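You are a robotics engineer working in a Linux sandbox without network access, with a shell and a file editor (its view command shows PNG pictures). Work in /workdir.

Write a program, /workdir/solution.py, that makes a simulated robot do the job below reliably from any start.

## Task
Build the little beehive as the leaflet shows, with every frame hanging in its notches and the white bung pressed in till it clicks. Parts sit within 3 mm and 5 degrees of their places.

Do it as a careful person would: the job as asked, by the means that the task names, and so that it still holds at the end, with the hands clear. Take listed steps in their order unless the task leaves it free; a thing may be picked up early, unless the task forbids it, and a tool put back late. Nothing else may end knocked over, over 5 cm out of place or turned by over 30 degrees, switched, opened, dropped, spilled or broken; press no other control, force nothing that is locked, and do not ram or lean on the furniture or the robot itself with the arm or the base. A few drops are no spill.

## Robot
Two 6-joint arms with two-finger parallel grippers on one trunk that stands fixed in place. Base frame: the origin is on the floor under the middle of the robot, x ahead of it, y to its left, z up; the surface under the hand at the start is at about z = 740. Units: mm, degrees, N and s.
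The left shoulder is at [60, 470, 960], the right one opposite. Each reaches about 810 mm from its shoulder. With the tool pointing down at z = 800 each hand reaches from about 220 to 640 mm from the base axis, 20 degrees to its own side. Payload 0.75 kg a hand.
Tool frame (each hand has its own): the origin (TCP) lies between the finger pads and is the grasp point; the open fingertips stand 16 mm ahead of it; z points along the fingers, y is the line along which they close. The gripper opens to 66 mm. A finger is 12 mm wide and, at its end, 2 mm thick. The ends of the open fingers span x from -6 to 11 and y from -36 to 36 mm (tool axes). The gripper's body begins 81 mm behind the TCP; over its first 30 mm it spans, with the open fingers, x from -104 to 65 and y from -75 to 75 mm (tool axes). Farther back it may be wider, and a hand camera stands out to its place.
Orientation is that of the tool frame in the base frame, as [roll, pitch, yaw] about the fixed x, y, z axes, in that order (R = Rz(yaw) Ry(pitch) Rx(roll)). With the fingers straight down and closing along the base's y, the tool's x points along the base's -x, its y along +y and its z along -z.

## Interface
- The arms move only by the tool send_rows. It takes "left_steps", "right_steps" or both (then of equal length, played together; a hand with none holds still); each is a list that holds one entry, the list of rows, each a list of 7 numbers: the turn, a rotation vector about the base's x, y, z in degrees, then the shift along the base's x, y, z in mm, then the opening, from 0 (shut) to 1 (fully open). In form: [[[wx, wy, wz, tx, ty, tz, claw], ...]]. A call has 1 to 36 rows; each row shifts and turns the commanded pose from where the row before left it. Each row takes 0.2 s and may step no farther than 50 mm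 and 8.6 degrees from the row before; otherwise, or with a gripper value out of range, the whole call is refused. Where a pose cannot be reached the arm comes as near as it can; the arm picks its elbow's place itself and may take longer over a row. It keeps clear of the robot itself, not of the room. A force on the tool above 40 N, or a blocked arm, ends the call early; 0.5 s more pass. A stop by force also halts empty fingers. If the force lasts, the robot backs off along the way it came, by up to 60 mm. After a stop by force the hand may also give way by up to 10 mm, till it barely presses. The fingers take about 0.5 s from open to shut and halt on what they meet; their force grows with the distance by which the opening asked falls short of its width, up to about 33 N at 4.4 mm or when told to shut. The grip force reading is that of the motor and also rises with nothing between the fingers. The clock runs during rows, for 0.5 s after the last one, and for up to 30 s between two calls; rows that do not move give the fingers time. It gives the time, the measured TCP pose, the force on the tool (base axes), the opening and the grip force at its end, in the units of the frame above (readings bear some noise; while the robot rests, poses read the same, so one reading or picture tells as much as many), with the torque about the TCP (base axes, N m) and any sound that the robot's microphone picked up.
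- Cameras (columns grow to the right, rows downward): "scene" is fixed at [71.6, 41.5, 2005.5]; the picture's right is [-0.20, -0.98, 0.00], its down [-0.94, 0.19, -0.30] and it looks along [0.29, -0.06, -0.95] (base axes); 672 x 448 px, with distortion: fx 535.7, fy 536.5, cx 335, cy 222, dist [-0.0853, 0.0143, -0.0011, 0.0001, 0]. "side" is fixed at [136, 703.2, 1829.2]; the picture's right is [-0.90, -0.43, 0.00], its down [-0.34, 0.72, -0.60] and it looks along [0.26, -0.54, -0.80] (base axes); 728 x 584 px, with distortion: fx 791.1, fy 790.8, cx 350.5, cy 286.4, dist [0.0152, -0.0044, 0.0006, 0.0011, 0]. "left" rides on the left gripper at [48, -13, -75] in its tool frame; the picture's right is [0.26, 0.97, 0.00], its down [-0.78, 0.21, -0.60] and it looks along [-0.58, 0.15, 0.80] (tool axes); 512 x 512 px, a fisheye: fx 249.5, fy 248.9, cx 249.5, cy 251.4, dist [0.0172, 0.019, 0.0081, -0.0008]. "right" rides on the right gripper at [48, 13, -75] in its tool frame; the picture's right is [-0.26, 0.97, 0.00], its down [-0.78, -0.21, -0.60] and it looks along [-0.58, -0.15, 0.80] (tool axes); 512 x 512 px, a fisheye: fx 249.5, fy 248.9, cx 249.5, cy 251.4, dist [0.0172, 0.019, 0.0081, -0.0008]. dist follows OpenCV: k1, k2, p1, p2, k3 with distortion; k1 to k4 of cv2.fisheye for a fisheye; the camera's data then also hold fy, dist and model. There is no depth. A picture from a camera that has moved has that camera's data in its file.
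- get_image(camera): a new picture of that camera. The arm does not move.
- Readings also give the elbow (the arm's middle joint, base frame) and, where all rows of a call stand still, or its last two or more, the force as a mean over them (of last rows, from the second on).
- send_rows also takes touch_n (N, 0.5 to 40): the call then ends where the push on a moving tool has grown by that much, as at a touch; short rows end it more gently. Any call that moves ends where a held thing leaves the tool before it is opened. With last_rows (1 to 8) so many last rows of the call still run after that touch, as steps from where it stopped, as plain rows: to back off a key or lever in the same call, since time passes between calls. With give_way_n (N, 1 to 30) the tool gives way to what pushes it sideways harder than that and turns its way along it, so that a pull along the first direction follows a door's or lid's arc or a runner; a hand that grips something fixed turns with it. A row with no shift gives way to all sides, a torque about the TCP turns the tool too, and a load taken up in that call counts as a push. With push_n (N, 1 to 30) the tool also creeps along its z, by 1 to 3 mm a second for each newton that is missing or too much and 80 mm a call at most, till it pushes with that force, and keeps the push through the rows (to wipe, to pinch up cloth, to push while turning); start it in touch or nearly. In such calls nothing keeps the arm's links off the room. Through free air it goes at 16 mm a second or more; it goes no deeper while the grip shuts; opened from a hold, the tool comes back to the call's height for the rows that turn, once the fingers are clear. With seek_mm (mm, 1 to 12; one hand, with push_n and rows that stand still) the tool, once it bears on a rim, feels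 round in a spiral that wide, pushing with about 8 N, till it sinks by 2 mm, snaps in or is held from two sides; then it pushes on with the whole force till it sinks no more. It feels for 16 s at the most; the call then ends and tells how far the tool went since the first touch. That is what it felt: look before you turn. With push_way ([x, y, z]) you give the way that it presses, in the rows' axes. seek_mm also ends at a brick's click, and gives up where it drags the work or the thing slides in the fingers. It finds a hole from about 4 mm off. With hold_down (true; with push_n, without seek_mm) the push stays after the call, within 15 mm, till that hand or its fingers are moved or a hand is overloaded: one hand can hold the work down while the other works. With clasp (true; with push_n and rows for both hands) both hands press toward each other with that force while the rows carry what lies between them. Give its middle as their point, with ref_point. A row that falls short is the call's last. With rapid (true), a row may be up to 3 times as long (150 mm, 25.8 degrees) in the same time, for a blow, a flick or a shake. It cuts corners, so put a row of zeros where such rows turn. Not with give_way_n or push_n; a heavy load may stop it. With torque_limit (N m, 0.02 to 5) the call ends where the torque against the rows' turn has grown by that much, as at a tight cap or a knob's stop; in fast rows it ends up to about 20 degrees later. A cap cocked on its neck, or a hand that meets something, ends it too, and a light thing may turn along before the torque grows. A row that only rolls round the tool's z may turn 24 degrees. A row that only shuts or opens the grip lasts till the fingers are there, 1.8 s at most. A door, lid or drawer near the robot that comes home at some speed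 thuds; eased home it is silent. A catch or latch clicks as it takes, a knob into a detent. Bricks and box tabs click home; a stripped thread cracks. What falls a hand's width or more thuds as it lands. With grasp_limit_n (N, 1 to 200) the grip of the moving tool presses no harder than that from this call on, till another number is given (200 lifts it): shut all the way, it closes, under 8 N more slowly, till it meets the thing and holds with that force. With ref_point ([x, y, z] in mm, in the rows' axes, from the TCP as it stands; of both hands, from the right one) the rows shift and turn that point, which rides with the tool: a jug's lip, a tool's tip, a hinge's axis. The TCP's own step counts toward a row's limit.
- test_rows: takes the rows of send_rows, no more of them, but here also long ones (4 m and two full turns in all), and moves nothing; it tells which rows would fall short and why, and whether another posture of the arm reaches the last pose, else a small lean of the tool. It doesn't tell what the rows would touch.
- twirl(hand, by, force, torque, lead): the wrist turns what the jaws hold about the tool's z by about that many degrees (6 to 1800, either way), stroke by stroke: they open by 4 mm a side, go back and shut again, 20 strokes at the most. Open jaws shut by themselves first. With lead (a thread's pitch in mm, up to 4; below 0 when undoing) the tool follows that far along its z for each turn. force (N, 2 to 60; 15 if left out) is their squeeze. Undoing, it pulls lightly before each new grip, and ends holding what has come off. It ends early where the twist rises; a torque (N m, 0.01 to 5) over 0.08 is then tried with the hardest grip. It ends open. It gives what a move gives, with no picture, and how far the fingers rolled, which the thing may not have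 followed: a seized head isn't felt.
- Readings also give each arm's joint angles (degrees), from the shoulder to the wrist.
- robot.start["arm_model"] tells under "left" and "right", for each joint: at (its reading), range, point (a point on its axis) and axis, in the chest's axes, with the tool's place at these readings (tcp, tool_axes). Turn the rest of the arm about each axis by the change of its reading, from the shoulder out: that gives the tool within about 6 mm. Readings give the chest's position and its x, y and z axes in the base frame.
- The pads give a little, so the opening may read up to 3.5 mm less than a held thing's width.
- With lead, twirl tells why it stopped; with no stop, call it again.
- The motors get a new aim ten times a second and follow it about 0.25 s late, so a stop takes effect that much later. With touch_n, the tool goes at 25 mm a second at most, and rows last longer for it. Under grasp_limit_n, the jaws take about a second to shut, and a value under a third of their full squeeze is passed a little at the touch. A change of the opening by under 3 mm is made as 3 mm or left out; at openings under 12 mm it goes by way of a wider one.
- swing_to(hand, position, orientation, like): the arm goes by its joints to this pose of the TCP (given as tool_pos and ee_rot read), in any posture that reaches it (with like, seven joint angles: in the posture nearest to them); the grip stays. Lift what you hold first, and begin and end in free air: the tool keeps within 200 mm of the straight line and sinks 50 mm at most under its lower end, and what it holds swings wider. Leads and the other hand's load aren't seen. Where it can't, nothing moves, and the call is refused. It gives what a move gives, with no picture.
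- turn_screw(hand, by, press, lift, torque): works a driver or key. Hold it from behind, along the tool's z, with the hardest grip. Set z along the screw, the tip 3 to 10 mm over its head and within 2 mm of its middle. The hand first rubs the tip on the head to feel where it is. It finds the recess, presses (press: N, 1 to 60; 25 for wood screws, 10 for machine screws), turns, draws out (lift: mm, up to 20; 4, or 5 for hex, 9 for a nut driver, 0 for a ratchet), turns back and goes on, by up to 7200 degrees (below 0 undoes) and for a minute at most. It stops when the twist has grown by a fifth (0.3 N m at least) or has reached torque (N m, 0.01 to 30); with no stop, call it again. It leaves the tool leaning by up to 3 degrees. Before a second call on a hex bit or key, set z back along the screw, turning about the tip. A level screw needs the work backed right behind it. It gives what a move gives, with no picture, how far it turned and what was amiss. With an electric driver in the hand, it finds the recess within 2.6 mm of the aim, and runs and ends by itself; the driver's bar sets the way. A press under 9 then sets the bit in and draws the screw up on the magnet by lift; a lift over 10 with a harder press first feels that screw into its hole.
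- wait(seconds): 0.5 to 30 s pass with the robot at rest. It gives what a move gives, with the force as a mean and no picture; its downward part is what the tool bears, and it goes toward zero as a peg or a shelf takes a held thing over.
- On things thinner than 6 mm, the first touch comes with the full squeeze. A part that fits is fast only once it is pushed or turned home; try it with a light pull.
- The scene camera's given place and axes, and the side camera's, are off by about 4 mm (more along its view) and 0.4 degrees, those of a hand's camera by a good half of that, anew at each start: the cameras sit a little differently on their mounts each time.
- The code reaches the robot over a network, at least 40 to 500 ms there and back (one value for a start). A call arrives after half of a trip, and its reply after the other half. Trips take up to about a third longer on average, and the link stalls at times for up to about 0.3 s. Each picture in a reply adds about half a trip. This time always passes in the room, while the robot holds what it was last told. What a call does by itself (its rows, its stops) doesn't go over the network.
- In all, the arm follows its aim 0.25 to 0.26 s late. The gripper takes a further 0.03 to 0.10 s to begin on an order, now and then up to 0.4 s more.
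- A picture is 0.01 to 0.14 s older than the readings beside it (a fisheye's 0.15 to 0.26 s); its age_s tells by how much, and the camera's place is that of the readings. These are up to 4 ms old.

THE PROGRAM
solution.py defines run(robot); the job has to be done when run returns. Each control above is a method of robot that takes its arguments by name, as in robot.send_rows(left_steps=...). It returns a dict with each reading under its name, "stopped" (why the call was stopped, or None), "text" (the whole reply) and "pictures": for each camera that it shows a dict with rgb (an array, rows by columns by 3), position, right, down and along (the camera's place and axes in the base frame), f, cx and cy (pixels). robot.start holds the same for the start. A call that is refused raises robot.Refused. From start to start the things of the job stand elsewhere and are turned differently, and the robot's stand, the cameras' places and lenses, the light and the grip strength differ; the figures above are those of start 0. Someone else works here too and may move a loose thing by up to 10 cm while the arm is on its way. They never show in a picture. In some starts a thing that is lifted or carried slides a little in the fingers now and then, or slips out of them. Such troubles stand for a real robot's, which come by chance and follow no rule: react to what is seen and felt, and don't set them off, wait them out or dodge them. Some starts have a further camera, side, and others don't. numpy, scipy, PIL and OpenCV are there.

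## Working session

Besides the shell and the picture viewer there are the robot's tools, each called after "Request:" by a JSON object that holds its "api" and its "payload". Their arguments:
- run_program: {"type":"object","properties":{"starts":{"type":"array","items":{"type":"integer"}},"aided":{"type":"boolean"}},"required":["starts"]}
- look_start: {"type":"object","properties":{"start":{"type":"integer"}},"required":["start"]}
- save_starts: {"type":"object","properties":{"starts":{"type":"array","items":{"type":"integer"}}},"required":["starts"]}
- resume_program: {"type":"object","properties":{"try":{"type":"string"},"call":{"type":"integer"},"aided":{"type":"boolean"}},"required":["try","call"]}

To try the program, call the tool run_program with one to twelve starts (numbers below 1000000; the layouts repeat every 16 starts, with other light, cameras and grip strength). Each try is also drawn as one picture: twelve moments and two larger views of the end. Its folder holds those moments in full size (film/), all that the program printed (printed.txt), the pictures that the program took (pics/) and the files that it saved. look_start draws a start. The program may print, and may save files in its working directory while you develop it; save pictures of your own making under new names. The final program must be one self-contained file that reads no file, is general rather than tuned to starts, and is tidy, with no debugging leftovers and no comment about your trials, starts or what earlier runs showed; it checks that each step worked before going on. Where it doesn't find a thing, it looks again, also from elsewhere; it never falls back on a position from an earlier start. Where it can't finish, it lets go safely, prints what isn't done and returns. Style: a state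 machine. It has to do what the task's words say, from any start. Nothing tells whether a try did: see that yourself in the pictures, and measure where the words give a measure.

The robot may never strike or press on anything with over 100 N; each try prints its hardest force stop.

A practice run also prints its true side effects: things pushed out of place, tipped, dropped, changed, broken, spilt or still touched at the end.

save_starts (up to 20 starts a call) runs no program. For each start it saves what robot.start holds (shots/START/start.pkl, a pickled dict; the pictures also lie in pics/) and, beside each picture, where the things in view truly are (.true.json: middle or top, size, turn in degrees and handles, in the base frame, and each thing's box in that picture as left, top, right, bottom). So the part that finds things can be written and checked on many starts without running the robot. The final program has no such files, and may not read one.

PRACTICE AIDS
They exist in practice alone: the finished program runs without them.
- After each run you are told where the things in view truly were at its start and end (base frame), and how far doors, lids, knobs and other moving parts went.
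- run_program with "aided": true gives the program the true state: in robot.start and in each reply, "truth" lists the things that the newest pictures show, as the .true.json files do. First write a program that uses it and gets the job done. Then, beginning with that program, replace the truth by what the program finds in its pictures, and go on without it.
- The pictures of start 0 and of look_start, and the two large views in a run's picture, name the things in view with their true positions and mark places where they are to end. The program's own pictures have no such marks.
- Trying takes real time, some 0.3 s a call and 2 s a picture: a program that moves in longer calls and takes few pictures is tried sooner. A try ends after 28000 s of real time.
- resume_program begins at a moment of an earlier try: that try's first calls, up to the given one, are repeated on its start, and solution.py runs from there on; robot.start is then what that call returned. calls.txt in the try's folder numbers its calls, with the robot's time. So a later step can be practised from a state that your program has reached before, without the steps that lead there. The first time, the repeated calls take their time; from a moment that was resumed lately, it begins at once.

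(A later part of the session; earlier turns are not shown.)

```bash
cd /workdir && cat src/h_plan.py src/i_bench.py
```

```text
# ---------------------------------------------------------------------------------------------------- planning

HIVE_MIDDLE = at(x=-20)


def outline(shape, T):
    return cv2.convexHull(np.float32(apply(T, shape.corners)[:, :2]))[:, 0]


class TableMap:
    """How far each spot lies from some (shape, pose) pairs, and from the end of what is known to be table."""
    CELL = 2.0

    def __init__(self, obstacles, known):
        free = np.zeros(np.int32(np.ptp(WORK_AREA, axis=0) / self.CELL)[::-1], np.uint8)
        cv2.fillConvexPoly(free, self.cells(known), 1)
        free = cv2.dilate(free, np.ones((25, 25)))
        for shape, T in obstacles:
            cv2.fillConvexPoly(free, self.cells(outline(shape, T)), 0)
        self.distance = (ndimage.distance_transform_edt(free) - ndimage.distance_transform_edt(1 - free)) * self.CELL

    def cells(self, spots):
        return np.int32(np.rint((np.clip(spots, WORK_AREA[0], WORK_AREA[1] - self.CELL) - WORK_AREA[0]) / self.CELL))

    def room(self, stands, half):
        """The clearance of a rectangle with these half sizes at each stand (x, y, yaw)."""
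        grid = np.array(list(itertools.product(*(np.linspace(-h, h, int(h / 8) + 2) for h in half))))
        grid = grid[(abs(grid) == half).any(1) | (np.arange(len(grid)) % 3 == 0)]
        cos, sin = np.cos(np.radians(stands[:, 2])), np.sin(np.radians(stands[:, 2]))
        least = np.inf
        for x, y in grid:
            i, j = self.cells(stands[:, :2] + np.c_[cos * x - sin * y, sin * x + cos * y]).T
            least = np.minimum(least, self.distance[j, i])
        return least


class HiveRoutes:
    """All stands (x, y, yaw) of the hive's middle on a grid, and the cost of sliding it between them."""
    AXES = (np.arange(310, 721, 10.0), np.arange(-330, 201, 10.0), np.arange(-180, 180, 7.5))
    HALF = (139, 74)
    SHIFT_COST = 1.5

    def __init__(self, table, start):
        axes = [axis + value - axis[abs(axis - value).argmin()] for axis, value in zip(self.AXES, start)]
        stands = np.stack(np.meshgrid(*axes, indexing='ij'), -1)
        room = table.room(stands.reshape(-1, 3), self.HALF).reshape(stands.shape[:3])
        free = room >= min(5, table.room(start[None], self.HALF)[0] - 1)
        self.stands, self.toll = stands[free], 1 + np.maximum(0, 16 - room[free]) ** 2 / 30
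        self.here = norm(self.stands - start, axis=1).argmin()
        number = np.pad(np.where(free, np.cumsum(free).reshape(free.shape) - 1, -1), ((1, 1), (1, 1), (0, 0)),
                        constant_values=-1)
        joins = []
        for step in list(itertools.product((-1, 0, 1), repeat=3))[:13]:
            other = np.roll(number, step, (0, 1, 2))
            a, b = number[(number >= 0) & (other >= 0)], other[(number >= 0) & (other >= 0)]
            joins.append((norm(np.multiply(step, (0.04, 0.04, 0.1))) * (self.toll[a] + self.toll[b]) / 2, a, b))
        cost, a, b = map(np.concatenate, zip(*joins))
        count = len(self.stands)
        self.graph = sparse.csr_matrix((np.r_[cost, cost], (np.r_[a, b], np.r_[b, a])), (count, count + 1))

    def cheapest(self, costs):
        """The least total of steps that have these costs by stand, and the route that leads to each step."""
        ahead, count, choices = 0, len(self.stands), []
        for number, cost in reversed(list(enumerate(costs))):
            staying = ahead + np.minimum(cost, OUT_OF_REACH) + 0.01
            graph = sparse.vstack([self.graph * (1 + 0.04 * number), sparse.csr_matrix(np.r_[staying, 0])])
            moving, toward = csgraph.dijkstra(graph, indices=count, return_predecessors=True)
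            ahead = np.minimum(staying, moving[:count] + self.SHIFT_COST)
            choices.insert(0, (ahead < staying, toward))
        path, routes = [self.here], []
        for moves, toward in choices:
            path = path[-1:]
            while moves[path[0]] and toward[path[-1]] != count:
                path.append(toward[path[-1]])
            routes.append(np.c_[self.stands[path, :2], np.unwrap(self.stands[path, 2], period=360)])
        return ahead[self.here], routes

    def plan(self, steps):
        """The cheapest routes, leaving out stands at which the hand would meet something."""
        costs = [step.cost(self.stands) for step in steps]
        for _ in range(12):
            total, routes = self.cheapest(costs)
            extras = [min(step.best(hive_at(route[-1]))[0], OUT_OF_REACH) - cost[self.near(route[-1]).argmin()]
                      for step, route, cost in zip(steps, routes, costs)]
            if max(extras) < 2:
                break
            for extra, route, cost in zip(extras, routes, costs):
                cost += (extra >= 2) * extra * (self.near(route[-1]) < 25)
        return total + sum(extra for extra in extras if extra >= 2), routes

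    def near(self, stand):
        return np.hypot(norm(self.stands[:, :2] - stand[:2], axis=1), 2 * wrap(self.stands[:, 2] - stand[2]))


def stand_of(T):
    return np.r_[(T @ HIVE_MIDDLE)[:2, 3], yaw_of(T)]


def hive_at(stand):
    return at(*stand[:2], TABLE_Z, stand[2]) @ inverse(HIVE_MIDDLE)


OUT_OF_REACH = 50.0
Way = collections.namedtuple('Way', 'arm grip lean place slide cost')


class Reach:
    """What the best of some ways into a seat costs an arm, by the hive's distance and turn from its shoulder."""
    DISTANCES, TURNS = np.arange(380, 860, 10), np.arange(-180, 181, 5)
    HIVES = np.array([hive_at((d, 0, t)) for d, t in itertools.product(DISTANCES, TURNS)])

    def __init__(self, arm, seat, ways):
        self.arm, self.ways = arm, ways
        self.tools = np.array([[at(z=z) @ way.place @ way.grip.tool for z in (way.slide, seat.above)] for way in ways])
        best = np.full(len(self.HIVES), OUT_OF_REACH)
        for way, tools in zip(ways, np.round(at(z=-SHOULDER[arm.side][2]) @ self.tools, 6) + 0):
            best = np.minimum(best, way.cost + self.efforts(tools.tobytes()))
        self.table = best.reshape(len(self.DISTANCES), -1)

    @staticmethod
    @functools.lru_cache(None)
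    def efforts(tools):
        return np.float16(effort(joints_for(Reach.HIVES @ np.frombuffer(tools).reshape(2, 1, 4, 4))).max(0))

    def cost(self, stands, margin=6):
        x, y = (stands[:, :2] - self.arm.shoulder.pose[:2, 3]).T
        turn = wrap(stands[:, 2] - np.degrees(np.arctan2(y, x)))
        cells = [(np.hypot(x, y) + margin - self.DISTANCES[0]) / 10, (turn - self.TURNS[0]) / 5]
        return ndimage.map_coordinates(self.table, cells, order=1, cval=OUT_OF_REACH)

    def priced(self, hive):
        return [(way.cost + cost, way) for way, cost in zip(self.ways, effort(self.arm.posture(hive @ self.tools)).max(1))]


class Step:
    """A part, its seat, and the ways in which the arms can take it there past some obstacles."""

    def __init__(self, arms, seat, part, obstacles, failures):
        self.seat, self.part, self.obstacles = seat, part, obstacles
        picks = [picks_of(arm, part, obstacles) for arm in arms]
        self.too_far = not any(grip in pick for pick in picks for grip, *_ in ways_into(seat))
        if self.too_far:        # it will be drawn nearer first
            nearest = min(arms, key=lambda arm: apart(arm.shoulder.pose, part.pose)[0])
            picks = [dict.fromkeys(grips_of(part.kind) if arm is nearest else [], (0, 0)) for arm in arms]
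        ways = [[Way(arm, grip, pick[grip][1], place, slide, cost + pick[grip][0] + failures[arm, grip])
                 for grip, place, slide, cost in ways_into(seat) if grip in pick] for arm, pick in zip(arms, picks)]
        self.reaches = [Reach(arm, seat, own) for arm, own in zip(arms, ways) if own]

    def cost(self, stands):
        return np.min([reach.cost(stands) for reach in self.reaches], 0)

    def best(self, hive):
        """The cheapest way that is free with the hive at this pose, and its cost."""
        built = [(shape, hive @ T) for shape, T in self.seat.hive]
        for cost, way in sorted((priced for reach in self.reaches for priced in reach.priced(hive)), key=lambda p: p[0]):
            if (cost < np.inf and way.grip.room(hive @ at(z=way.slide) @ way.place, self.obstacles, 8) > 5
                    and (self.too_far or self.part.root.kind == 'floor' or way.grip.room(self.part.pose, built, 24) > 5)):
                return cost, way
        return np.inf, None


# ---------------------------------------------------------------------------------------------------- the workbench

# Things that stand on the table, the plainest to see first, with the parts that they hold at the outset.
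STANDS = {
    'leaflet': [], 'roof': [],
    'rack': [('side wall', at(0, 0, 8)), ('side wall', at(0, 52, 8)), ('end wall', at(68, -52, 8)),
             ('entrance wall', at(-68, -52, 8))],
    'cradle': [('frame', at(x, 0, 110.3)) for x in (44, 0, -44, -88)] + [('excluder', at(88, 0, 110.3))],
    'crown board': [], 'feeder': [], 'floor': [], 'block': [('gate', at(-27.5, 0, 4))], 'bung': [],
}
ON_TABLE = np.array([1, 1, 0.03, 0.02, 0.02, 0.7])
IN_STAND = (0.7, 0.7, 0.3, 1.0, 0.5, 0.4)
IN_SEAT = (0.6, 0.6, 0.3, 0.4, 0.4, 0.4)


def rest_pose(kind):
    return at(z=TABLE_Z + 2) @ turned(y=-60) if kind == 'leaflet' else at(z=TABLE_Z)


class Bench:
    """The robot, what it believes about the table, and its ways of looking and of getting about."""

    def __init__(self, robot):
        self.robot, self.belief, self.rng = robot, Belief(), np.random.default_rng(0)
        self.arms = [Arm(robot, self.belief, side) for side in SHOULDER]
        self.fixed_cameras = [name for name in ('scene', 'side') if name in robot.start['pictures']]
        self.cameras = {arm.side: arm.camera for arm in self.arms}
        for name in self.fixed_cameras:
            given = Picture.given_pose(robot.start['pictures'][name])
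            self.cameras[name] = Camera(self.belief, None, given, (4, 4, 7, 0.35, 0.35, 0.35))
        self.bodies = []
        for kind, parts in STANDS.items():
            stand = Body(self.belief, kind)
            self.bodies += [stand] + [Body(self.belief, part, stand, T, IN_STAND) for part, T in parts]
        self.hive = self.body('floor')
        self.doubtful = []

    def body(self, kind):
        return next(body for body in self.bodies if body.kind == kind)

    def other(self, arm):
        return self.arms[arm is self.arms[0]]

    def nearest_arm(self, spot):
        return min(self.arms, key=lambda arm: norm(arm.shoulder.pose[:3, 3] - spot))

    def roots(self):
        return [body for body in self.bodies if body.parent is None]

    def group(self, root):
        return [body for body in self.bodies if body.rides_on(root)]

    def besides(self, *roots):
        return [body for body in self.bodies if body.found and not any(map(body.rides_on, roots))]

    def obstacles(self, *roots):
        return placed(self.besides(*roots)) + [(shape_of('table'), np.eye(4))]

    # ------------------------------------------------------------------------------------------------ looking

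    def picture(self, name):
        shot = self.robot.get_image(camera=name)['pictures'][name]
        for arm in self.arms:
            if arm.side == name:
                arm.read(Picture.given_pose(shot) @ inverse(CAMERA_MOUNT[name]))
        return Picture(shot, self.cameras[name])

    def match(self, picture):
        Sighting(picture, self.besides()).match_bodies(self.rng)
        dev_match(self, picture)  # DEV

    def look(self, arm):
        picture = self.picture(arm.side)
        if not arm.camera.checked and arm.width > FULL_OPENING - 0.5:
            arm.camera.checked = Sighting(picture, [arm.tool]).match_fingers(self.rng)
        self.match(picture)
        return picture

    def agreement(self, root):
        """What part of the edges of a thing, and of all that it holds, the last picture confirmed."""
        group = self.group(root)
        return sum(body.match * body.shown for body in group) / max(sum(body.shown for body in group), 1)

    def find(self, picture, roots, within=np.inf):
        """Searches a picture for things that stand on the table, and gives those that it found."""
        finder, found = Finder(picture, self.rng), []
        finder.leave_out(self.besides(*roots))
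        for root in roots:
            rest, group, saved, trials = rest_pose(root.kind), self.group(root), self.belief.save(), []
            results = finder.find(placed(group, rest @ inverse(root.pose)), root.pose[:2, 3], within)
            results = dev_find(root, results)  # DEV
            for score, shift in results:
                root.put(None, shift @ rest, 4 * ON_TABLE)
                Sighting(picture, group).match_bodies(self.rng)
                trials.append((score + 2 * self.agreement(root), shift))
                self.belief.restore(saved)
            worth, shift = max(trials, key=lambda trial: trial[0], default=(0, None))
            if worth > 1.3:
                root.put(None, shift @ rest, 4 * ON_TABLE)
                finder.leave_out(group)
                found.append(root)
                for body in group:
                    body.found = True
        self.match(picture)
        return found

    def locate(self, root):
        """Looks for a thing from ever more places, till a hand's camera has confirmed it."""
        def confirmed():
            arm = self.nearest_arm(root.pose[:3, 3])
            picture = self.inspect(arm, apply(root.pose, root.shape.bounds.mean(0)))
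            return self.agreement(root) > GOOD_MATCH or self.find(picture, [root], 150) and self.agreement(root) > GOOD_MATCH

        if root.found and confirmed():
            return
        for name in self.fixed_cameras:
            for arm in self.arms:
                self.park(arm)
            if self.find(self.picture(name), [root]) and confirmed():
                return
        for y, x in itertools.product((0, 250, -250, -500), (380, 600)):
            spot = np.array([x, y, TABLE_Z + 100])
            if self.find(self.inspect(self.nearest_arm(spot), spot), [root]) and confirmed():
                return
        raise Lost(f'the {root.kind} is nowhere to be seen')

    def confirm(self, arm, body):
        """Makes sure, from where the hand is, that a thing is still in its place."""
        before = body.pose
        body.root.loosen(2 * ON_TABLE)
        picture = self.look(arm)
        if self.agreement(body.root) < GOOD_MATCH:
            if not self.find(picture, [body.root], 150) or self.agreement(body.root) < GOOD_MATCH:
                self.doubtful.append(body.root)
                raise Setback(f'the {body.kind} is not where it was')
        distance, angle = apart(before, body.pose)
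        if distance > 12 or angle > 6 and body.kind != 'bung':
            raise Setback(f'the {body.kind} has moved')

    def view_of(self, arm, spot, keep_from=(), side=None):
        """A tool pose from which the arm's camera sees a spot well, if it can from a side (a level direction)."""
        toward = spot[:2] - arm.shoulder.pose[:2, 3]
        bearing = np.degrees(np.arctan2(toward[1], toward[0]))
        views = []
        for swing, tilt, distance in itertools.product(range(-75, 76, 15), (15, 30, 42, 54), range(150, 420, 30)):
            T = at(yaw=bearing + swing) @ turned(y=180 - tilt)
            T[:3, 3] = spot - apply(T, CAMERA_MOUNT[arm.side][:3, 3] + distance * unit(np.array([-0.2, 0, 1])))
            askew = 0 if side is None else 1 + unit(T[:2, 2]) @ side[:2]
            views.append((distance / 100 + abs(tilt - 45) / 40 + askew + 0.5 * effort(arm.posture(T)), T))
        hands = [(shape_of('hand'), T) for T in (self.other(arm).tool.pose, *keep_from)]
        things = placed(self.besides(arm.tool))
        for cost, T in sorted(views, key=lambda view: view[0]):
            points = apply(T, hand_skin(FULL_OPENING))
            if cost < np.inf and clearance(points, things, 40) >= 40 and clearance(points, hands, 55) >= 55:
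                return T
        raise Setback(f'the {arm.side} hand finds no place to look from')

    # ------------------------------------------------------------------------------------------------ getting about

    def route(self, arm, goal, start=None):
        """Postures that lift the hand and its load, cross over everything and come down on the goal; else None."""
        start = arm.tool.pose if start is None else start
        points = hand_skin(round(max(arm.opening, arm.width)))[::2]
        if arm.load:
            points = np.vstack([points, apply(arm.load.local, skin(arm.load.kind, 20))])
        things, hand = placed(self.besides(arm.tool)), [(shape_of('hand'), self.other(arm).tool.pose)]
        for height in (30, 135, 165, 205, 250):
            A, B = (arm.within_reach(at(z=max(0, TABLE_Z + height - apply(T, points)[:, 2].min())) @ T) for T in (start, goal))
            for crossing in arm.crossings(A, B):
                path = np.vstack([arm.line(A, start=start, spacing=35), crossing, arm.line(goal, start=B, spacing=30)])
                if (strain(path).max() < max(1.15, strain(path[0]) + 0.1) and abs(np.diff(path, axis=0)).max() < 25
                        and all(clearance(apply(arm.pose_at(q), points), things, 18) >= 18 for q in crossing)
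                        and all(clearance(apply(arm.pose_at(q), points), hand, 30) >= 30 for q in path)):
                    return path
        return None

    def travel(self, arm, goal):
        path = self.route(arm, goal)
        if path is None and not self.other(arm).load and not self.is_parked(self.other(arm)):
            self.park(self.other(arm))
            path = self.route(arm, goal)
        if path is None:
            raise Setback(f'the {arm.side} hand finds no free way')
        arm.follow(path)

    def is_parked(self, arm):
        return abs(arm.joints.reading - arm.parked).max() < 6

    def park(self, arm):
        if not self.is_parked(arm):
            path = self.route(arm, arm.pose_at(arm.parked))
            if path is None:
                raise Setback(f'the {arm.side} hand finds no free way out')
            arm.follow(path)

    def inspect(self, arm, spot, **options):
        view = self.view_of(arm, spot, **options)
        arm.opening = FULL_OPENING
        self.travel(arm, view)
        return self.look(arm)
```

```bash
cd /workdir && cat src/j_hands.py src/k_job.py; cat dev/tail.py
```

```text
# ---------------------------------------------------------------------------------------------------- handling

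IN_HAND = np.array([0.8, 0.15, 0.8, 0.3, 1.6, 0.3])     # a held thing mostly slides along the pads and swivels on them


def misfit(part, goal):
    """How far, at most, a part's corners lie beside and above where they would be at the goal."""
    rim = part.shape.corners * (1, 1, 0) * (part.kind != 'bung')
    miss = apply(part.pose, rim) - apply(goal, rim)
    return norm(miss[:, :2], axis=1).max(), miss[:, 2].max()


class Hands(Bench):
    """Taking, sliding, steering and letting go of things."""

    def widest_gap(self, grip, T, gaps, obstacles):
        return max(gaps, key=lambda gap: min(grip.room(T, obstacles, gap), 3) + gap / 20)

    def reach_for(self, arm, body, grip, lean=0):
        """Puts the open fingers round a thing."""
        def goal(height):
            return arm.within_reach(at(z=height) @ body.pose @ turned(x=lean) @ grip.tool)

        tips = inverse(grip.tool) @ pose(apply(grip.tool, FINGERTIP))
        if body is self.hive or apart(self.other(arm).tool.pose, goal(0))[0] < 330:
            self.park(self.other(arm))
        arm.opening = FULL_OPENING
        self.travel(arm, goal(HOVER))
        self.confirm(arm, body)
        if not lean:
            arm.opening = min(grip.width + self.widest_gap(grip, body.pose, (8, 12, 18, 24), self.obstacles()), FULL_OPENING)
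        for height in (38, 0):
            arm.guide(tips, goal(height) @ tips)
        self.confirm(arm, body)
        if apart(arm.tool.pose @ tips, goal(0) @ tips)[0] > 1.2:
            arm.guide(tips, goal(0) @ tips)
        if apart(arm.tool.pose @ tips, goal(0) @ tips)[0] > 4:
            raise Setback(f'the fingers did not get round the {body.kind}')

    def shut_on(self, arm, body, grip):
        arm.relax()
        arm.open_to(0)
        if not max(grip.width - 4.5, 0.5) < arm.width < grip.width + 3:
            raise Setback(f'the fingers missed the {body.kind}')

    def let_go(self, arm):
        """Opens as far as there is room, and rises clear."""
        arm.relax()
        here = Grip(arm.tool.pose, arm.width + 1, 0)
        arm.open_to(here.width + self.widest_gap(here, np.eye(4), (4, 7, 10, 16), self.obstacles()))
        arm.load = None
        arm.rise(45)

    def slide(self, body, grips, path, shut):
        """Slides a thing over the table along as much of a path as one grip allows."""
        others, options = self.obstacles(body), []
        for arm, grip in itertools.product(self.arms, grips):
            costs = effort(arm.posture(path @ grip.tool))
            count = np.r_[costs, np.inf].argmax()
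            if count > 1:
                options.append((grip.cost + costs[:count].max() + self.failures[arm, grip], count, arm, grip))
        best = np.inf, 0, None, None
        for cost, count, arm, grip in sorted(options, key=lambda option: option[0]):
            if cost < best[0] and min(grip.room(body.pose, self.obstacles(), 10),
                                      grip.room(at(z=HOVER) @ body.pose, others, FULL_OPENING) - 5) > 0.8:
                count = next((i for i in range(count) if grip.room(path[i], others, 16) < 6), count)
                cost += (count < len(path)) * 3 * len(path) / max(count - 1, 1e-9)
                best = min(best, (cost, count, arm, grip), key=lambda option: option[0])
        _, count, arm, grip = best
        if count < 2:
            raise Setback(f'no hand can slide the {body.kind}')
        self.failures[arm, grip] += 1
        self.reach_for(arm, body, grip)
        if shut:
            self.shut_on(arm, body, grip)
        else:
            arm.open_to(grip.width + 5)
        try:
            for stretch in np.array_split(path[1:count], (count + 4) // 6):
                body.hand_to(arm.tool)
                arm.follow(arm.line(*(stretch @ grip.tool), spacing=12), np.zeros(6))
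                self.set_down(body)
                self.look(arm)
                if abs(wrap(yaw_of(body.pose) - yaw_of(stretch[-1]))) > 12:
                    break
            else:
                self.failures[arm, grip] -= 1
        finally:
            self.set_down(body)
        self.let_go(arm)
        self.confirm(arm, body)

    def set_down(self, body):
        body.put(None, at(*body.pose[:2, 3], TABLE_Z, yaw_of(body.pose)), (4, 4, 0.03, 0.02, 0.02, 3))

    def post_watcher(self, arm, spot, tools, side):
        """Brings the free hand to where its camera sees a spot, clear of the working hand's poses, if it can."""
        watcher = self.other(arm)
        try:
            view = self.view_of(watcher, spot, tools, side)
            watcher.opening = FULL_OPENING
            self.travel(watcher, view)
            return [watcher, arm]
        except Setback:
            if not watcher.command_known:
                raise
            self.park(watcher)
            return [arm]

    def watch(self, eyes, part, slip=1):
        """Looks where a held part is now. Tells whether any picture confirmed it."""
        pad, seen = inverse(part.local) @ PAD, False
        self.hive.loosen(0.5 * ON_TABLE)
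        part.loosen(slip * IN_HAND, pad)
        for arm in eyes:
            picture = self.look(arm)
            if part.shown > 30 and part.match < GOOD_MATCH + 0.1 and not seen:
                saved, match = self.belief.save(), part.match
                part.loosen(5 * IN_HAND, pad)
                self.match(picture)
                if part.match < max(match + 0.1, GOOD_MATCH):
                    self.belief.restore(saved)
            seen |= part.match > GOOD_MATCH
        return seen

    def steer(self, eyes, goal, free):
        """Brings a held part to a pose (a function of the belief) by sight. False if it snags on the way."""
        arm = eyes[-1]
        part, high = arm.load, 0
        for _ in range(4):
            grasp = part.local
            arm.guide(part.local, goal(), free, insist=high > 1.5 and not free)
            if not self.watch(eyes, part):
                return False
            aside, high = misfit(part, goal())
            dev_steer(self, arm, goal())  # DEV
            if aside < 0.9 and high < 1.5:
                return True
            if not free and high > 3 and misfit(part, arm.tool.pose @ grasp)[1] > 2:
                return False
        return aside < 2 and high < 2.5


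# ---------------------------------------------------------------------------------------------------- the job

class Job(Hands):
    """The state machine. Each state is a method that returns the next one."""
    PATIENCE = 12

    def __init__(self, robot):
        super().__init__(robot)
        self.fitted, self.failures, self.setbacks = {}, collections.Counter(), 0
        self.known_table = self.routes = None
        self.part = self.way = self.seat = self.base = self.home = self.eyes = None

    def run(self):
        state = self.survey
        while state:
            dev_state(self, state)  # DEV
            try:
                state = state()
            except (Setback, self.robot.Refused) as trouble:
                print('Setback:', trouble)
                dev_trouble(self, trouble)  # DEV
                self.setbacks += self.PATIENCE // 2 if isinstance(trouble, Lost) else 1
                state = self.recover if self.setbacks < 2 * self.PATIENCE else None
        missing = [seat.kind for seat in LEAFLET if seat not in self.fitted]
        print('Not fitted: ' + ', '.join(missing) if missing else 'The hive is built.')

    # ------------------------------------------------------------------------------------------------ deciding

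    def survey(self):
        """Finds everything from above, then confirms it from near by."""
        for arm in self.arms:
            if not arm.camera.checked:
                picture = Picture(self.robot.start['pictures'][arm.side], arm.camera)
                arm.camera.checked = Sighting(picture, [arm.tool]).match_fingers(self.rng)
            arm.swing(arm.parked)
        for name in self.fixed_cameras:
            self.find(self.picture(name), [root for root in self.roots() if not root.found])
        for root in sorted(self.roots(), key=lambda root: (not root.found, -root.pose[1, 3])):
            if root.kind != 'leaflet' and (root.shown < 60 or self.agreement(root) < 0.65 or root is self.hive):
                self.locate(root)
        self.known_table = cv2.convexHull(np.vstack([outline(*thing) for thing in placed(self.besides())]))[:, 0]
        return self.choose

    def review(self):
        """Finds again whatever is no longer where it was."""
        while self.doubtful:
            self.locate(self.doubtful[-1])
            self.doubtful.pop()
        picture = self.picture('scene')
        for root in self.roots():
            root.loosen(0.5 * ON_TABLE)
        self.match(picture)
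        gone = [root for root in self.roots() if root.shown and self.agreement(root) < 0.3 and root.kind != 'leaflet']
        if gone:
            self.find(picture, gone, 130)

    def steps_ahead(self):
        """The open seats in the leaflet's order, each with the handiest part that is left for it."""
        steps, taken = [], []
        for seat in LEAFLET[len(self.fitted):]:
            parts = [body for body in self.bodies if body.kind == seat.kind and body not in (*self.fitted.values(), *taken)]
            taken.append(min(parts, key=lambda part: (part.root is not self.hive, part.local[1, 3], -part.local[0, 3])
                             if part.kind == 'side wall' else (part.root is not self.hive, -part.local[0, 3])))
            steps.append(Step(self.arms, seat, taken[-1], self.obstacles(self.hive, *taken), self.failures))
        return steps

    def table_map(self, *without):
        return TableMap(placed(self.besides(*without)), self.known_table)

    def choose(self):
        """Plans where the hive must stand for each part, and picks what to do first."""
        if len(self.fitted) == len(LEAFLET) or self.setbacks >= self.PATIENCE:
            return self.finish
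        self.review()
        steps, stand = self.steps_ahead(), stand_of(self.hive.pose)
        self.part = steps[0].part
        if steps[0].too_far:
            return self.draw_near
        total, self.routes = HiveRoutes(self.table_map(self.hive), stand).plan(steps)
        small = [root for root in self.roots() if root.kind in ('feeder', 'bung')]
        if small and total > 6:
            cheaper, routes = HiveRoutes(self.table_map(self.hive, *small), stand).plan(steps)
            if cheaper + 5 < total:
                self.routes = routes
                for self.part in small:
                    if len(routes[0]) > 1 and TableMap(placed([self.part]), WHOLE_AREA).room(routes[0], HiveRoutes.HALF).min() < 6:
                        return self.set_aside
        dev_plan(self, total, steps)  # DEV
        if len(self.routes[0]) > 1:
            return self.slide_hive
        self.part, self.seat, self.base, self.way = steps[0].part, steps[0].seat, self.hive, steps[0].best(self.hive.pose)[1]
        if self.way is None:
            raise Lost(f'no hand can bring the {self.part.kind} to its place')
        return self.take

    # ------------------------------------------------------------------------------------------------ making room

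    def slide_hive(self):
        self.setbacks += 0.5
        route = self.routes[0]
        route[1:-1] = (route[:-2] + 2 * route[1:-1] + route[2:]) / 4
        self.slide(self.hive, grips_of('floor'), np.array([hive_at(stand) for stand in route]), shut=True)
        return self.choose

    def draw_near(self):
        """Hooks a part that is too far away to be lifted, and draws it toward the arm."""
        part = self.part
        if part.parent:
            raise Lost(f'no hand reaches the {part.kind}')
        self.setbacks += 0.5
        toward = unit((self.nearest_arm(part.pose[:3, 3]).shoulder.pose - part.pose)[:2, 3])
        path = np.array([at(*distance * toward) @ part.pose for distance in range(0, 111, 10)])
        room = self.table_map(part).room(np.c_[path[:, :2, 3], np.full(len(path), yaw_of(part.pose))], part.shape.bounds[1, :2])
        self.slide(part, hooks_of(part.kind), path[:max(np.r_[room < min(room[0], 8), True].argmax(), 3)], shut=False)
        return self.choose

    def set_aside(self):
        """Picks a handy spot, off all the hive's routes, for a small part that is in their way."""
        part, obstacles = self.part, self.obstacles(self.part)
        swept = [(self.hive.shape, hive_at(stand)) for stand in np.vstack(self.routes)]
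        spots = np.array(list(itertools.product(range(230, 760, 15), range(-600, 500, 15), range(0, 360, 30))), float)
        room = TableMap(placed(self.besides(part)) + swept, self.known_table).room(spots, part.shape.bounds[1, :2])
        roomiest = np.argsort(self.rng.random(len(room)) * 5 - np.minimum(room, 45))[:1500]
        places, room = np.array([at(x, y, TABLE_Z, yaw) for x, y, yaw in spots[roomiest]]), room[roomiest]
        options = []
        for arm in self.arms:
            efforts = {grip: effort(arm.posture(places @ grip.tool)) for grip in grips_of(part.kind)}
            unhandy = 2 * np.minimum(list(efforts.values()), 2).mean(0) + (30 / np.clip(room, 1, 60)) ** 2
            for grip, (cost, _) in picks_of(arm, part, obstacles).items():
                costs = grip.cost + cost + self.failures[arm, grip] + efforts[grip] + unhandy
                options += [Way(arm, grip, 0, places[i], 0, costs[i]) for i in np.argsort(costs)[:30] if costs[i] < 30]
        for self.way in sorted(options, key=lambda way: way.cost):
            if self.way.grip.room(self.way.place, obstacles, 16) > 5:
                self.seat, self.base = Seat(part.kind, self.way.place, [0], straight(20)), None
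                return self.take
        raise Lost(f'there is no room to set the {part.kind} aside')

    # ------------------------------------------------------------------------------------------------ fitting a part

    def take(self):
        arm, grip, part = self.way.arm, self.way.grip, self.part
        self.failures[arm, grip] += 1
        self.reach_for(arm, part, grip, self.way.lean)
        self.shut_on(arm, part, grip)
        self.home = part.parent, part.local
        part.root.loosen(ON_TABLE)
        part.put(arm.tool, inverse(grip.tool), (0.2,) * 6)
        arm.load = part
        self.watch([arm], part, 2)
        arm.guide(part.local, part.pose @ at(z=22))
        return self.carry

    def base_pose(self):
        """The pose of what the seat belongs to, shifted by the play of the parts that guide into it."""
        guides = [(part.local @ inverse(seat.poses[0]), seat) for seat, part in self.fitted.items() if seat.kind == self.seat.guide]
        if not guides:
            return self.base.pose if self.base else np.eye(4)
        spots = np.array([self.seat.poses[0][:3, 3] + (0, seat.poses[0][1, 3], 0) for _, seat in guides])
        shifts = np.array([apply(T, spot) for (T, _), spot in zip(guides, spots)]) - spots
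        yaw = -np.degrees(shifts[:, 0] @ spots[:, 1] / (spots[:, 1] @ spots[:, 1] + 1e-9))
        return self.base.pose @ at(*(spots + shifts).mean(0)[:2], 0, yaw) @ at(*-spots.mean(0)[:2])

    def stations(self):
        """The way down for the part as it now lies in the hand, as far as the gripper has room."""
        arm, part, seat = self.way.arm, self.part, self.seat
        grip, base = Grip(inverse(part.local), self.way.grip.width, 0), self.base_pose()
        slides = np.linspace(self.way.slide, max(seat.slide, self.way.slide), 5)
        slide = next((z for z in slides if grip.room(base @ at(z=z) @ self.way.place, self.obstacles(part), 4) > 0), slides[-1])
        return min((seat.stations(self.way.place, slide, side) for side in (1, -1)),
                   key=lambda stations: strain(arm.posture(base @ np.array(stations) @ grip.tool)).max())

    def carry(self):
        """Brings the part over its place, and the other hand's camera beside it."""
        arm, part = self.way.arm, self.part
        if arm.width < max(self.way.grip.width - 5, 0.5):
            raise Setback(f'the {part.kind} has slipped out')
        self.watch([arm], part, 2)
        tools = self.base_pose() @ np.array(self.stations()) @ inverse(part.local)
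        self.travel(arm, arm.within_reach(at(z=10) @ tools[0]))
        spot = apply(self.base_pose() @ self.way.place, (0, 0, 0))
        spot[2] = TABLE_Z + (50 if part.kind == 'gate' or self.base is not self.hive else POST_TOP)
        self.eyes = self.post_watcher(arm, spot, tools, -self.hive.pose[:3, 0] if part.kind == 'gate' else None)
        arm.tool.loosen(2 * arm.WOBBLE)
        self.watch(self.eyes, part, 3)
        return self.insert

    def insert(self):
        """Lowers the part from station to station; where it snags, it is lifted and lowered anew."""
        for _ in range(4):
            stations = self.stations()
            if self.part.kind == 'bung' and self.base is self.hive:
                stations[-1] = at(z=5) @ stations[-1]
            if all(self.steer(self.eyes, lambda: self.base_pose() @ T, free=T is stations[0]) for T in stations):
                return self.release
        raise Setback(f'the {self.part.kind} does not go in')

    def release(self):
        self.part.hand_to(self.base)
        self.let_go(self.way.arm)
        place = inverse(self.base.pose) @ self.base_pose() @ self.way.place if self.base else self.way.place
        self.part.put(self.base, place, (1, 1, 2, 1, 1, 1) if self.base else 2 * ON_TABLE)
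        return self.press if self.part.kind == 'bung' and self.base is self.hive else self.check

    def press(self):
        """Presses on the bung with the shut fingertips, harder and harder, till it clicks."""
        arm, bung = self.way.arm, self.part
        for eye in self.eyes:
            self.look(eye)
        top = pose(apply(bung.pose, (0, 0, bung.shape.bounds[1, 2])))
        tips = inverse(arm.tool.pose) @ pose(apply(arm.tool.pose, FINGERTIP + (4, 0, 0)))
        arm.open_to(0)
        arm.guide(tips, at(z=12) @ top)
        arm.guide(tips, at(z=3) @ top)
        rest = arm.force[2]
        for _ in range(16):
            arm.guide(tips, at(z=-3) @ top, free=False, insist=True)
            dev_steer(self, arm, top @ inverse(tips))  # DEV
            if arm.clicks or arm.force[2] - rest > 29:
                break
        arm.relax()
        arm.rise(45)
        bung.loosen((1, 1, 3, 2, 2, 0))
        return self.check

    def check(self):
        """Looks whether the part sits in its place now that the hand has left it."""
        part, seen = self.part, False
        self.hive.loosen(ON_TABLE)
        self.way.arm.open_to(FULL_OPENING)
        for eye in self.eyes:
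            self.look(eye)
            seen |= part.match > GOOD_MATCH
        if not seen:
            raise Setback(f'the {part.kind} is not seen in its place')
        distance, angle = apart(part.local, self.way.place)
        dev_check(self, part)  # DEV
        if self.base is self.hive:
            if distance > 2.6 or angle > 4:
                raise Setback(f'the {part.kind} sits {distance:.1f} mm and {angle:.1f} degrees off')
            self.fitted[self.seat], self.setbacks = part, 0
        self.failures.clear()
        return self.choose

    # ------------------------------------------------------------------------------------------------ setbacks and end

    def recover(self):
        """Gets the hands into free air, and goes on from there."""
        for arm in self.arms:
            if arm.load and arm.width < max(self.way.grip.width - 5, 0.5):
                arm.load.put(*self.home, IN_STAND)
                arm.load = None
            if arm.load:
                arm.rise(max(TABLE_Z + 160 - apply(arm.load.pose, arm.load.shape.corners)[:, 2].min(), 5))
            elif not self.is_parked(arm):
                self.let_go(arm)
            if not arm.command_known:
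                arm.swing(arm.joints.reading)
        if self.known_table is None:
            return self.survey
        return self.carry if any(arm.load for arm in self.arms) else self.choose

    def finish(self):
        for arm in self.arms:
            self.park(arm)
        return None


def run(robot):
    Job(robot).run()

# ---- development aids
import pickle,time,os,traceback
LOG=open('log.txt','w');REC=[None]
np.set_printoptions(suppress=True,linewidth=200,precision=1,floatmode='fixed')
def log(*a): print('%d t%.0f'%(REC[0].n,REC[0].t),*[round(float(x),2) if isinstance(x,(float,np.floating)) else x for x in a],file=LOG,flush=True)
TRUE={'hive floor':('floor',(-20,0,69)),'notched side wall':('side wall',(0,0,50)),'end wall':('end wall',(0,0,50)),'entrance wall':('entrance wall',(0,-4,50)),'wax frame':('frame',(0,0,-42.5)),'queen excluder':('excluder',(0,0,-49)),'candy feeder':('feeder',(0,0,42)),'entrance gate':('gate',(0,-10,26)),'crown board':('crown board',(0,0,11)),'hive roof':('roof',(0,0,28)),'feed hole bung':('bung',(0,0,10)),'small parts block':('block',(0,0,13)),'slotted board':('rack',(0,0,10)),'frame cradle':('cradle',(0,0,51))}
class Rec:
    def __init__(s,robot):
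        s.robot=robot;s.start=robot.start;s.Refused=robot.Refused;s.n=0;s.t=0;s.truth=robot.start.get('truth');s.f=open('rec.pkl','wb');pickle.dump(('start',{},robot.start),s.f);REC[0]=s
    def __getattr__(s,name):
        def call(**kw):
            try: r=getattr(s.robot,name)(**kw)
            except s.Refused as e:
                log('REFUSED',name,e);pickle.dump((name,kw,str(e)),s.f);s.n+=1;raise
            s.n+=1;s.t=r.get('time',s.t);s.truth=r.get('truth',s.truth);pickle.dump((name,kw,r),s.f);s.f.flush()
            odd={k:v for k,v in r.items() if v and not k.startswith(('left_','right_','chest','left joints','right joints')) and k not in ('time','text','truth','pictures')}
            if odd: log('   >>',odd)
            return r
        return call
def true_poses(kind):
    return [(at(*t['centre'],t['yaw'])@pose(-np.array(TRUE[t['name']][1])),t) for t in REC[0].truth or [] if TRUE.get(t['name'],[0])[0]==kind]
def dev_true(body):
    c=true_poses(body.kind);h=true_poses('floor')
    if not c or not h: return ''
    T,t=min(c,key=lambda v:norm((v[0]-body.pose)[:3,3]))
    if body.kind=='floor': return f"TRUE {t['centre']} {t['yaw']} tilt {t['tilt']}"
    m=TRUE[t['name']][1];return f"T-B {apply(inverse(h[0][0])@T,m)-apply(inverse(JOB[0].hive.pose)@body.pose,m)} tilt {t['tilt']}"
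def tw(T): return np.r_[T[:3,3],turn_of(T)]
def dev_find(root,results):
    c=true_poses(root.kind) or [(T@inverse(L),t) for k,L in STANDS.get(root.kind,[])[-1:] for T,t in true_poses(k)]
    if c and results:
        d=tw(inverse(c[0][0])@results[0][1]@rest_pose(root.kind));d[5]=0 if root.kind=='bung' else wrap(2*d[5])/2 if root.kind in('roof','feeder') else d[5]
        if norm(d[:2])>28 or abs(d[5])>14:
            log('BADFIND',root.kind,[round(float(r[0]),2) for r in results],d);return [(1,c[0][0]@at(z=-TABLE_Z))]
    return results
def dev_match(bench,picture):
    name=[k for k,v in bench.cameras.items() if v is picture.camera][0]
    log('  look',name,' '.join(f'{b.kind[:3]}{b.match:.1f}'.replace('0.','.') for b in bench.besides() if b.shown))
    E=Edges.of(picture,bench.besides());im=cv2.resize(np.uint8(np.clip(np.exp(picture.logs)-25,0,255))[:,:,::-1],None,fx=2,fy=2,interpolation=cv2.INTER_CUBIC)
    for p,t in zip(E.pixel*2+.5,E.along): cv2.line(im,np.int32((p-t)*16).tolist(),np.int32((p+t)*16).tolist(),(255,0,255),1,cv2.LINE_AA,4)
    cv2.imwrite(f'ov{REC[0].n:04d}.jpg',im,[1,92])
STOP=[4];NTR=[0]
JOB=[0]
def dev_state(J,state):
    JOB[0]=J
    w=J.way
    log('==',state.__name__,J.part and J.part.kind,f'{w.arm.side} grip {w.grip.tool[:3,3]} tilt {np.degrees(np.arccos(-w.grip.tool[2,2])):.0f} lean {w.lean} slide {w.slide} cost {w.cost:.1f}' if state.__name__=='take' else '')
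def dev_trouble(J,t):
    log('TROUBLE',t);NTR[0]+=1
    if NTR[0]>=STOP[0]: raise RuntimeError('enough')
def dev_plan(J,total,steps): log('plan %.0f'%total,stand_of(J.hive.pose),' '.join('%s->(%.0f,%.0f,%.0f)'%(s.seat.kind[:3],*r[-1]) for s,r in zip(steps,J.routes) if len(r)>1))
def dev_steer(J,arm,goal):
    p=arm.load
    if p: log('  steer z%.0f'%(goal[2,3]-TABLE_Z-J.way.place[2,3]%TABLE_Z),'miss',tw(inverse(goal)@p.pose),'hand',tw(inverse(PAD)@p.local@J.way.grip.tool@PAD)[[0,2,4]],'Fz',arm.force[2],dev_true(p))
    else: log('  press',(arm.tool.pose@PAD-goal@PAD)[:3,3],arm.force,dev_true(J.part))
def dev_check(J,p): log('CHECK',p.kind,tw(inverse(J.way.place)@p.local),dev_true(p))
def run(robot):
    try: Job(Rec(robot)).run()
    except Exception: log(traceback.format_exc())
    log('END cpu',time.process_time())
```

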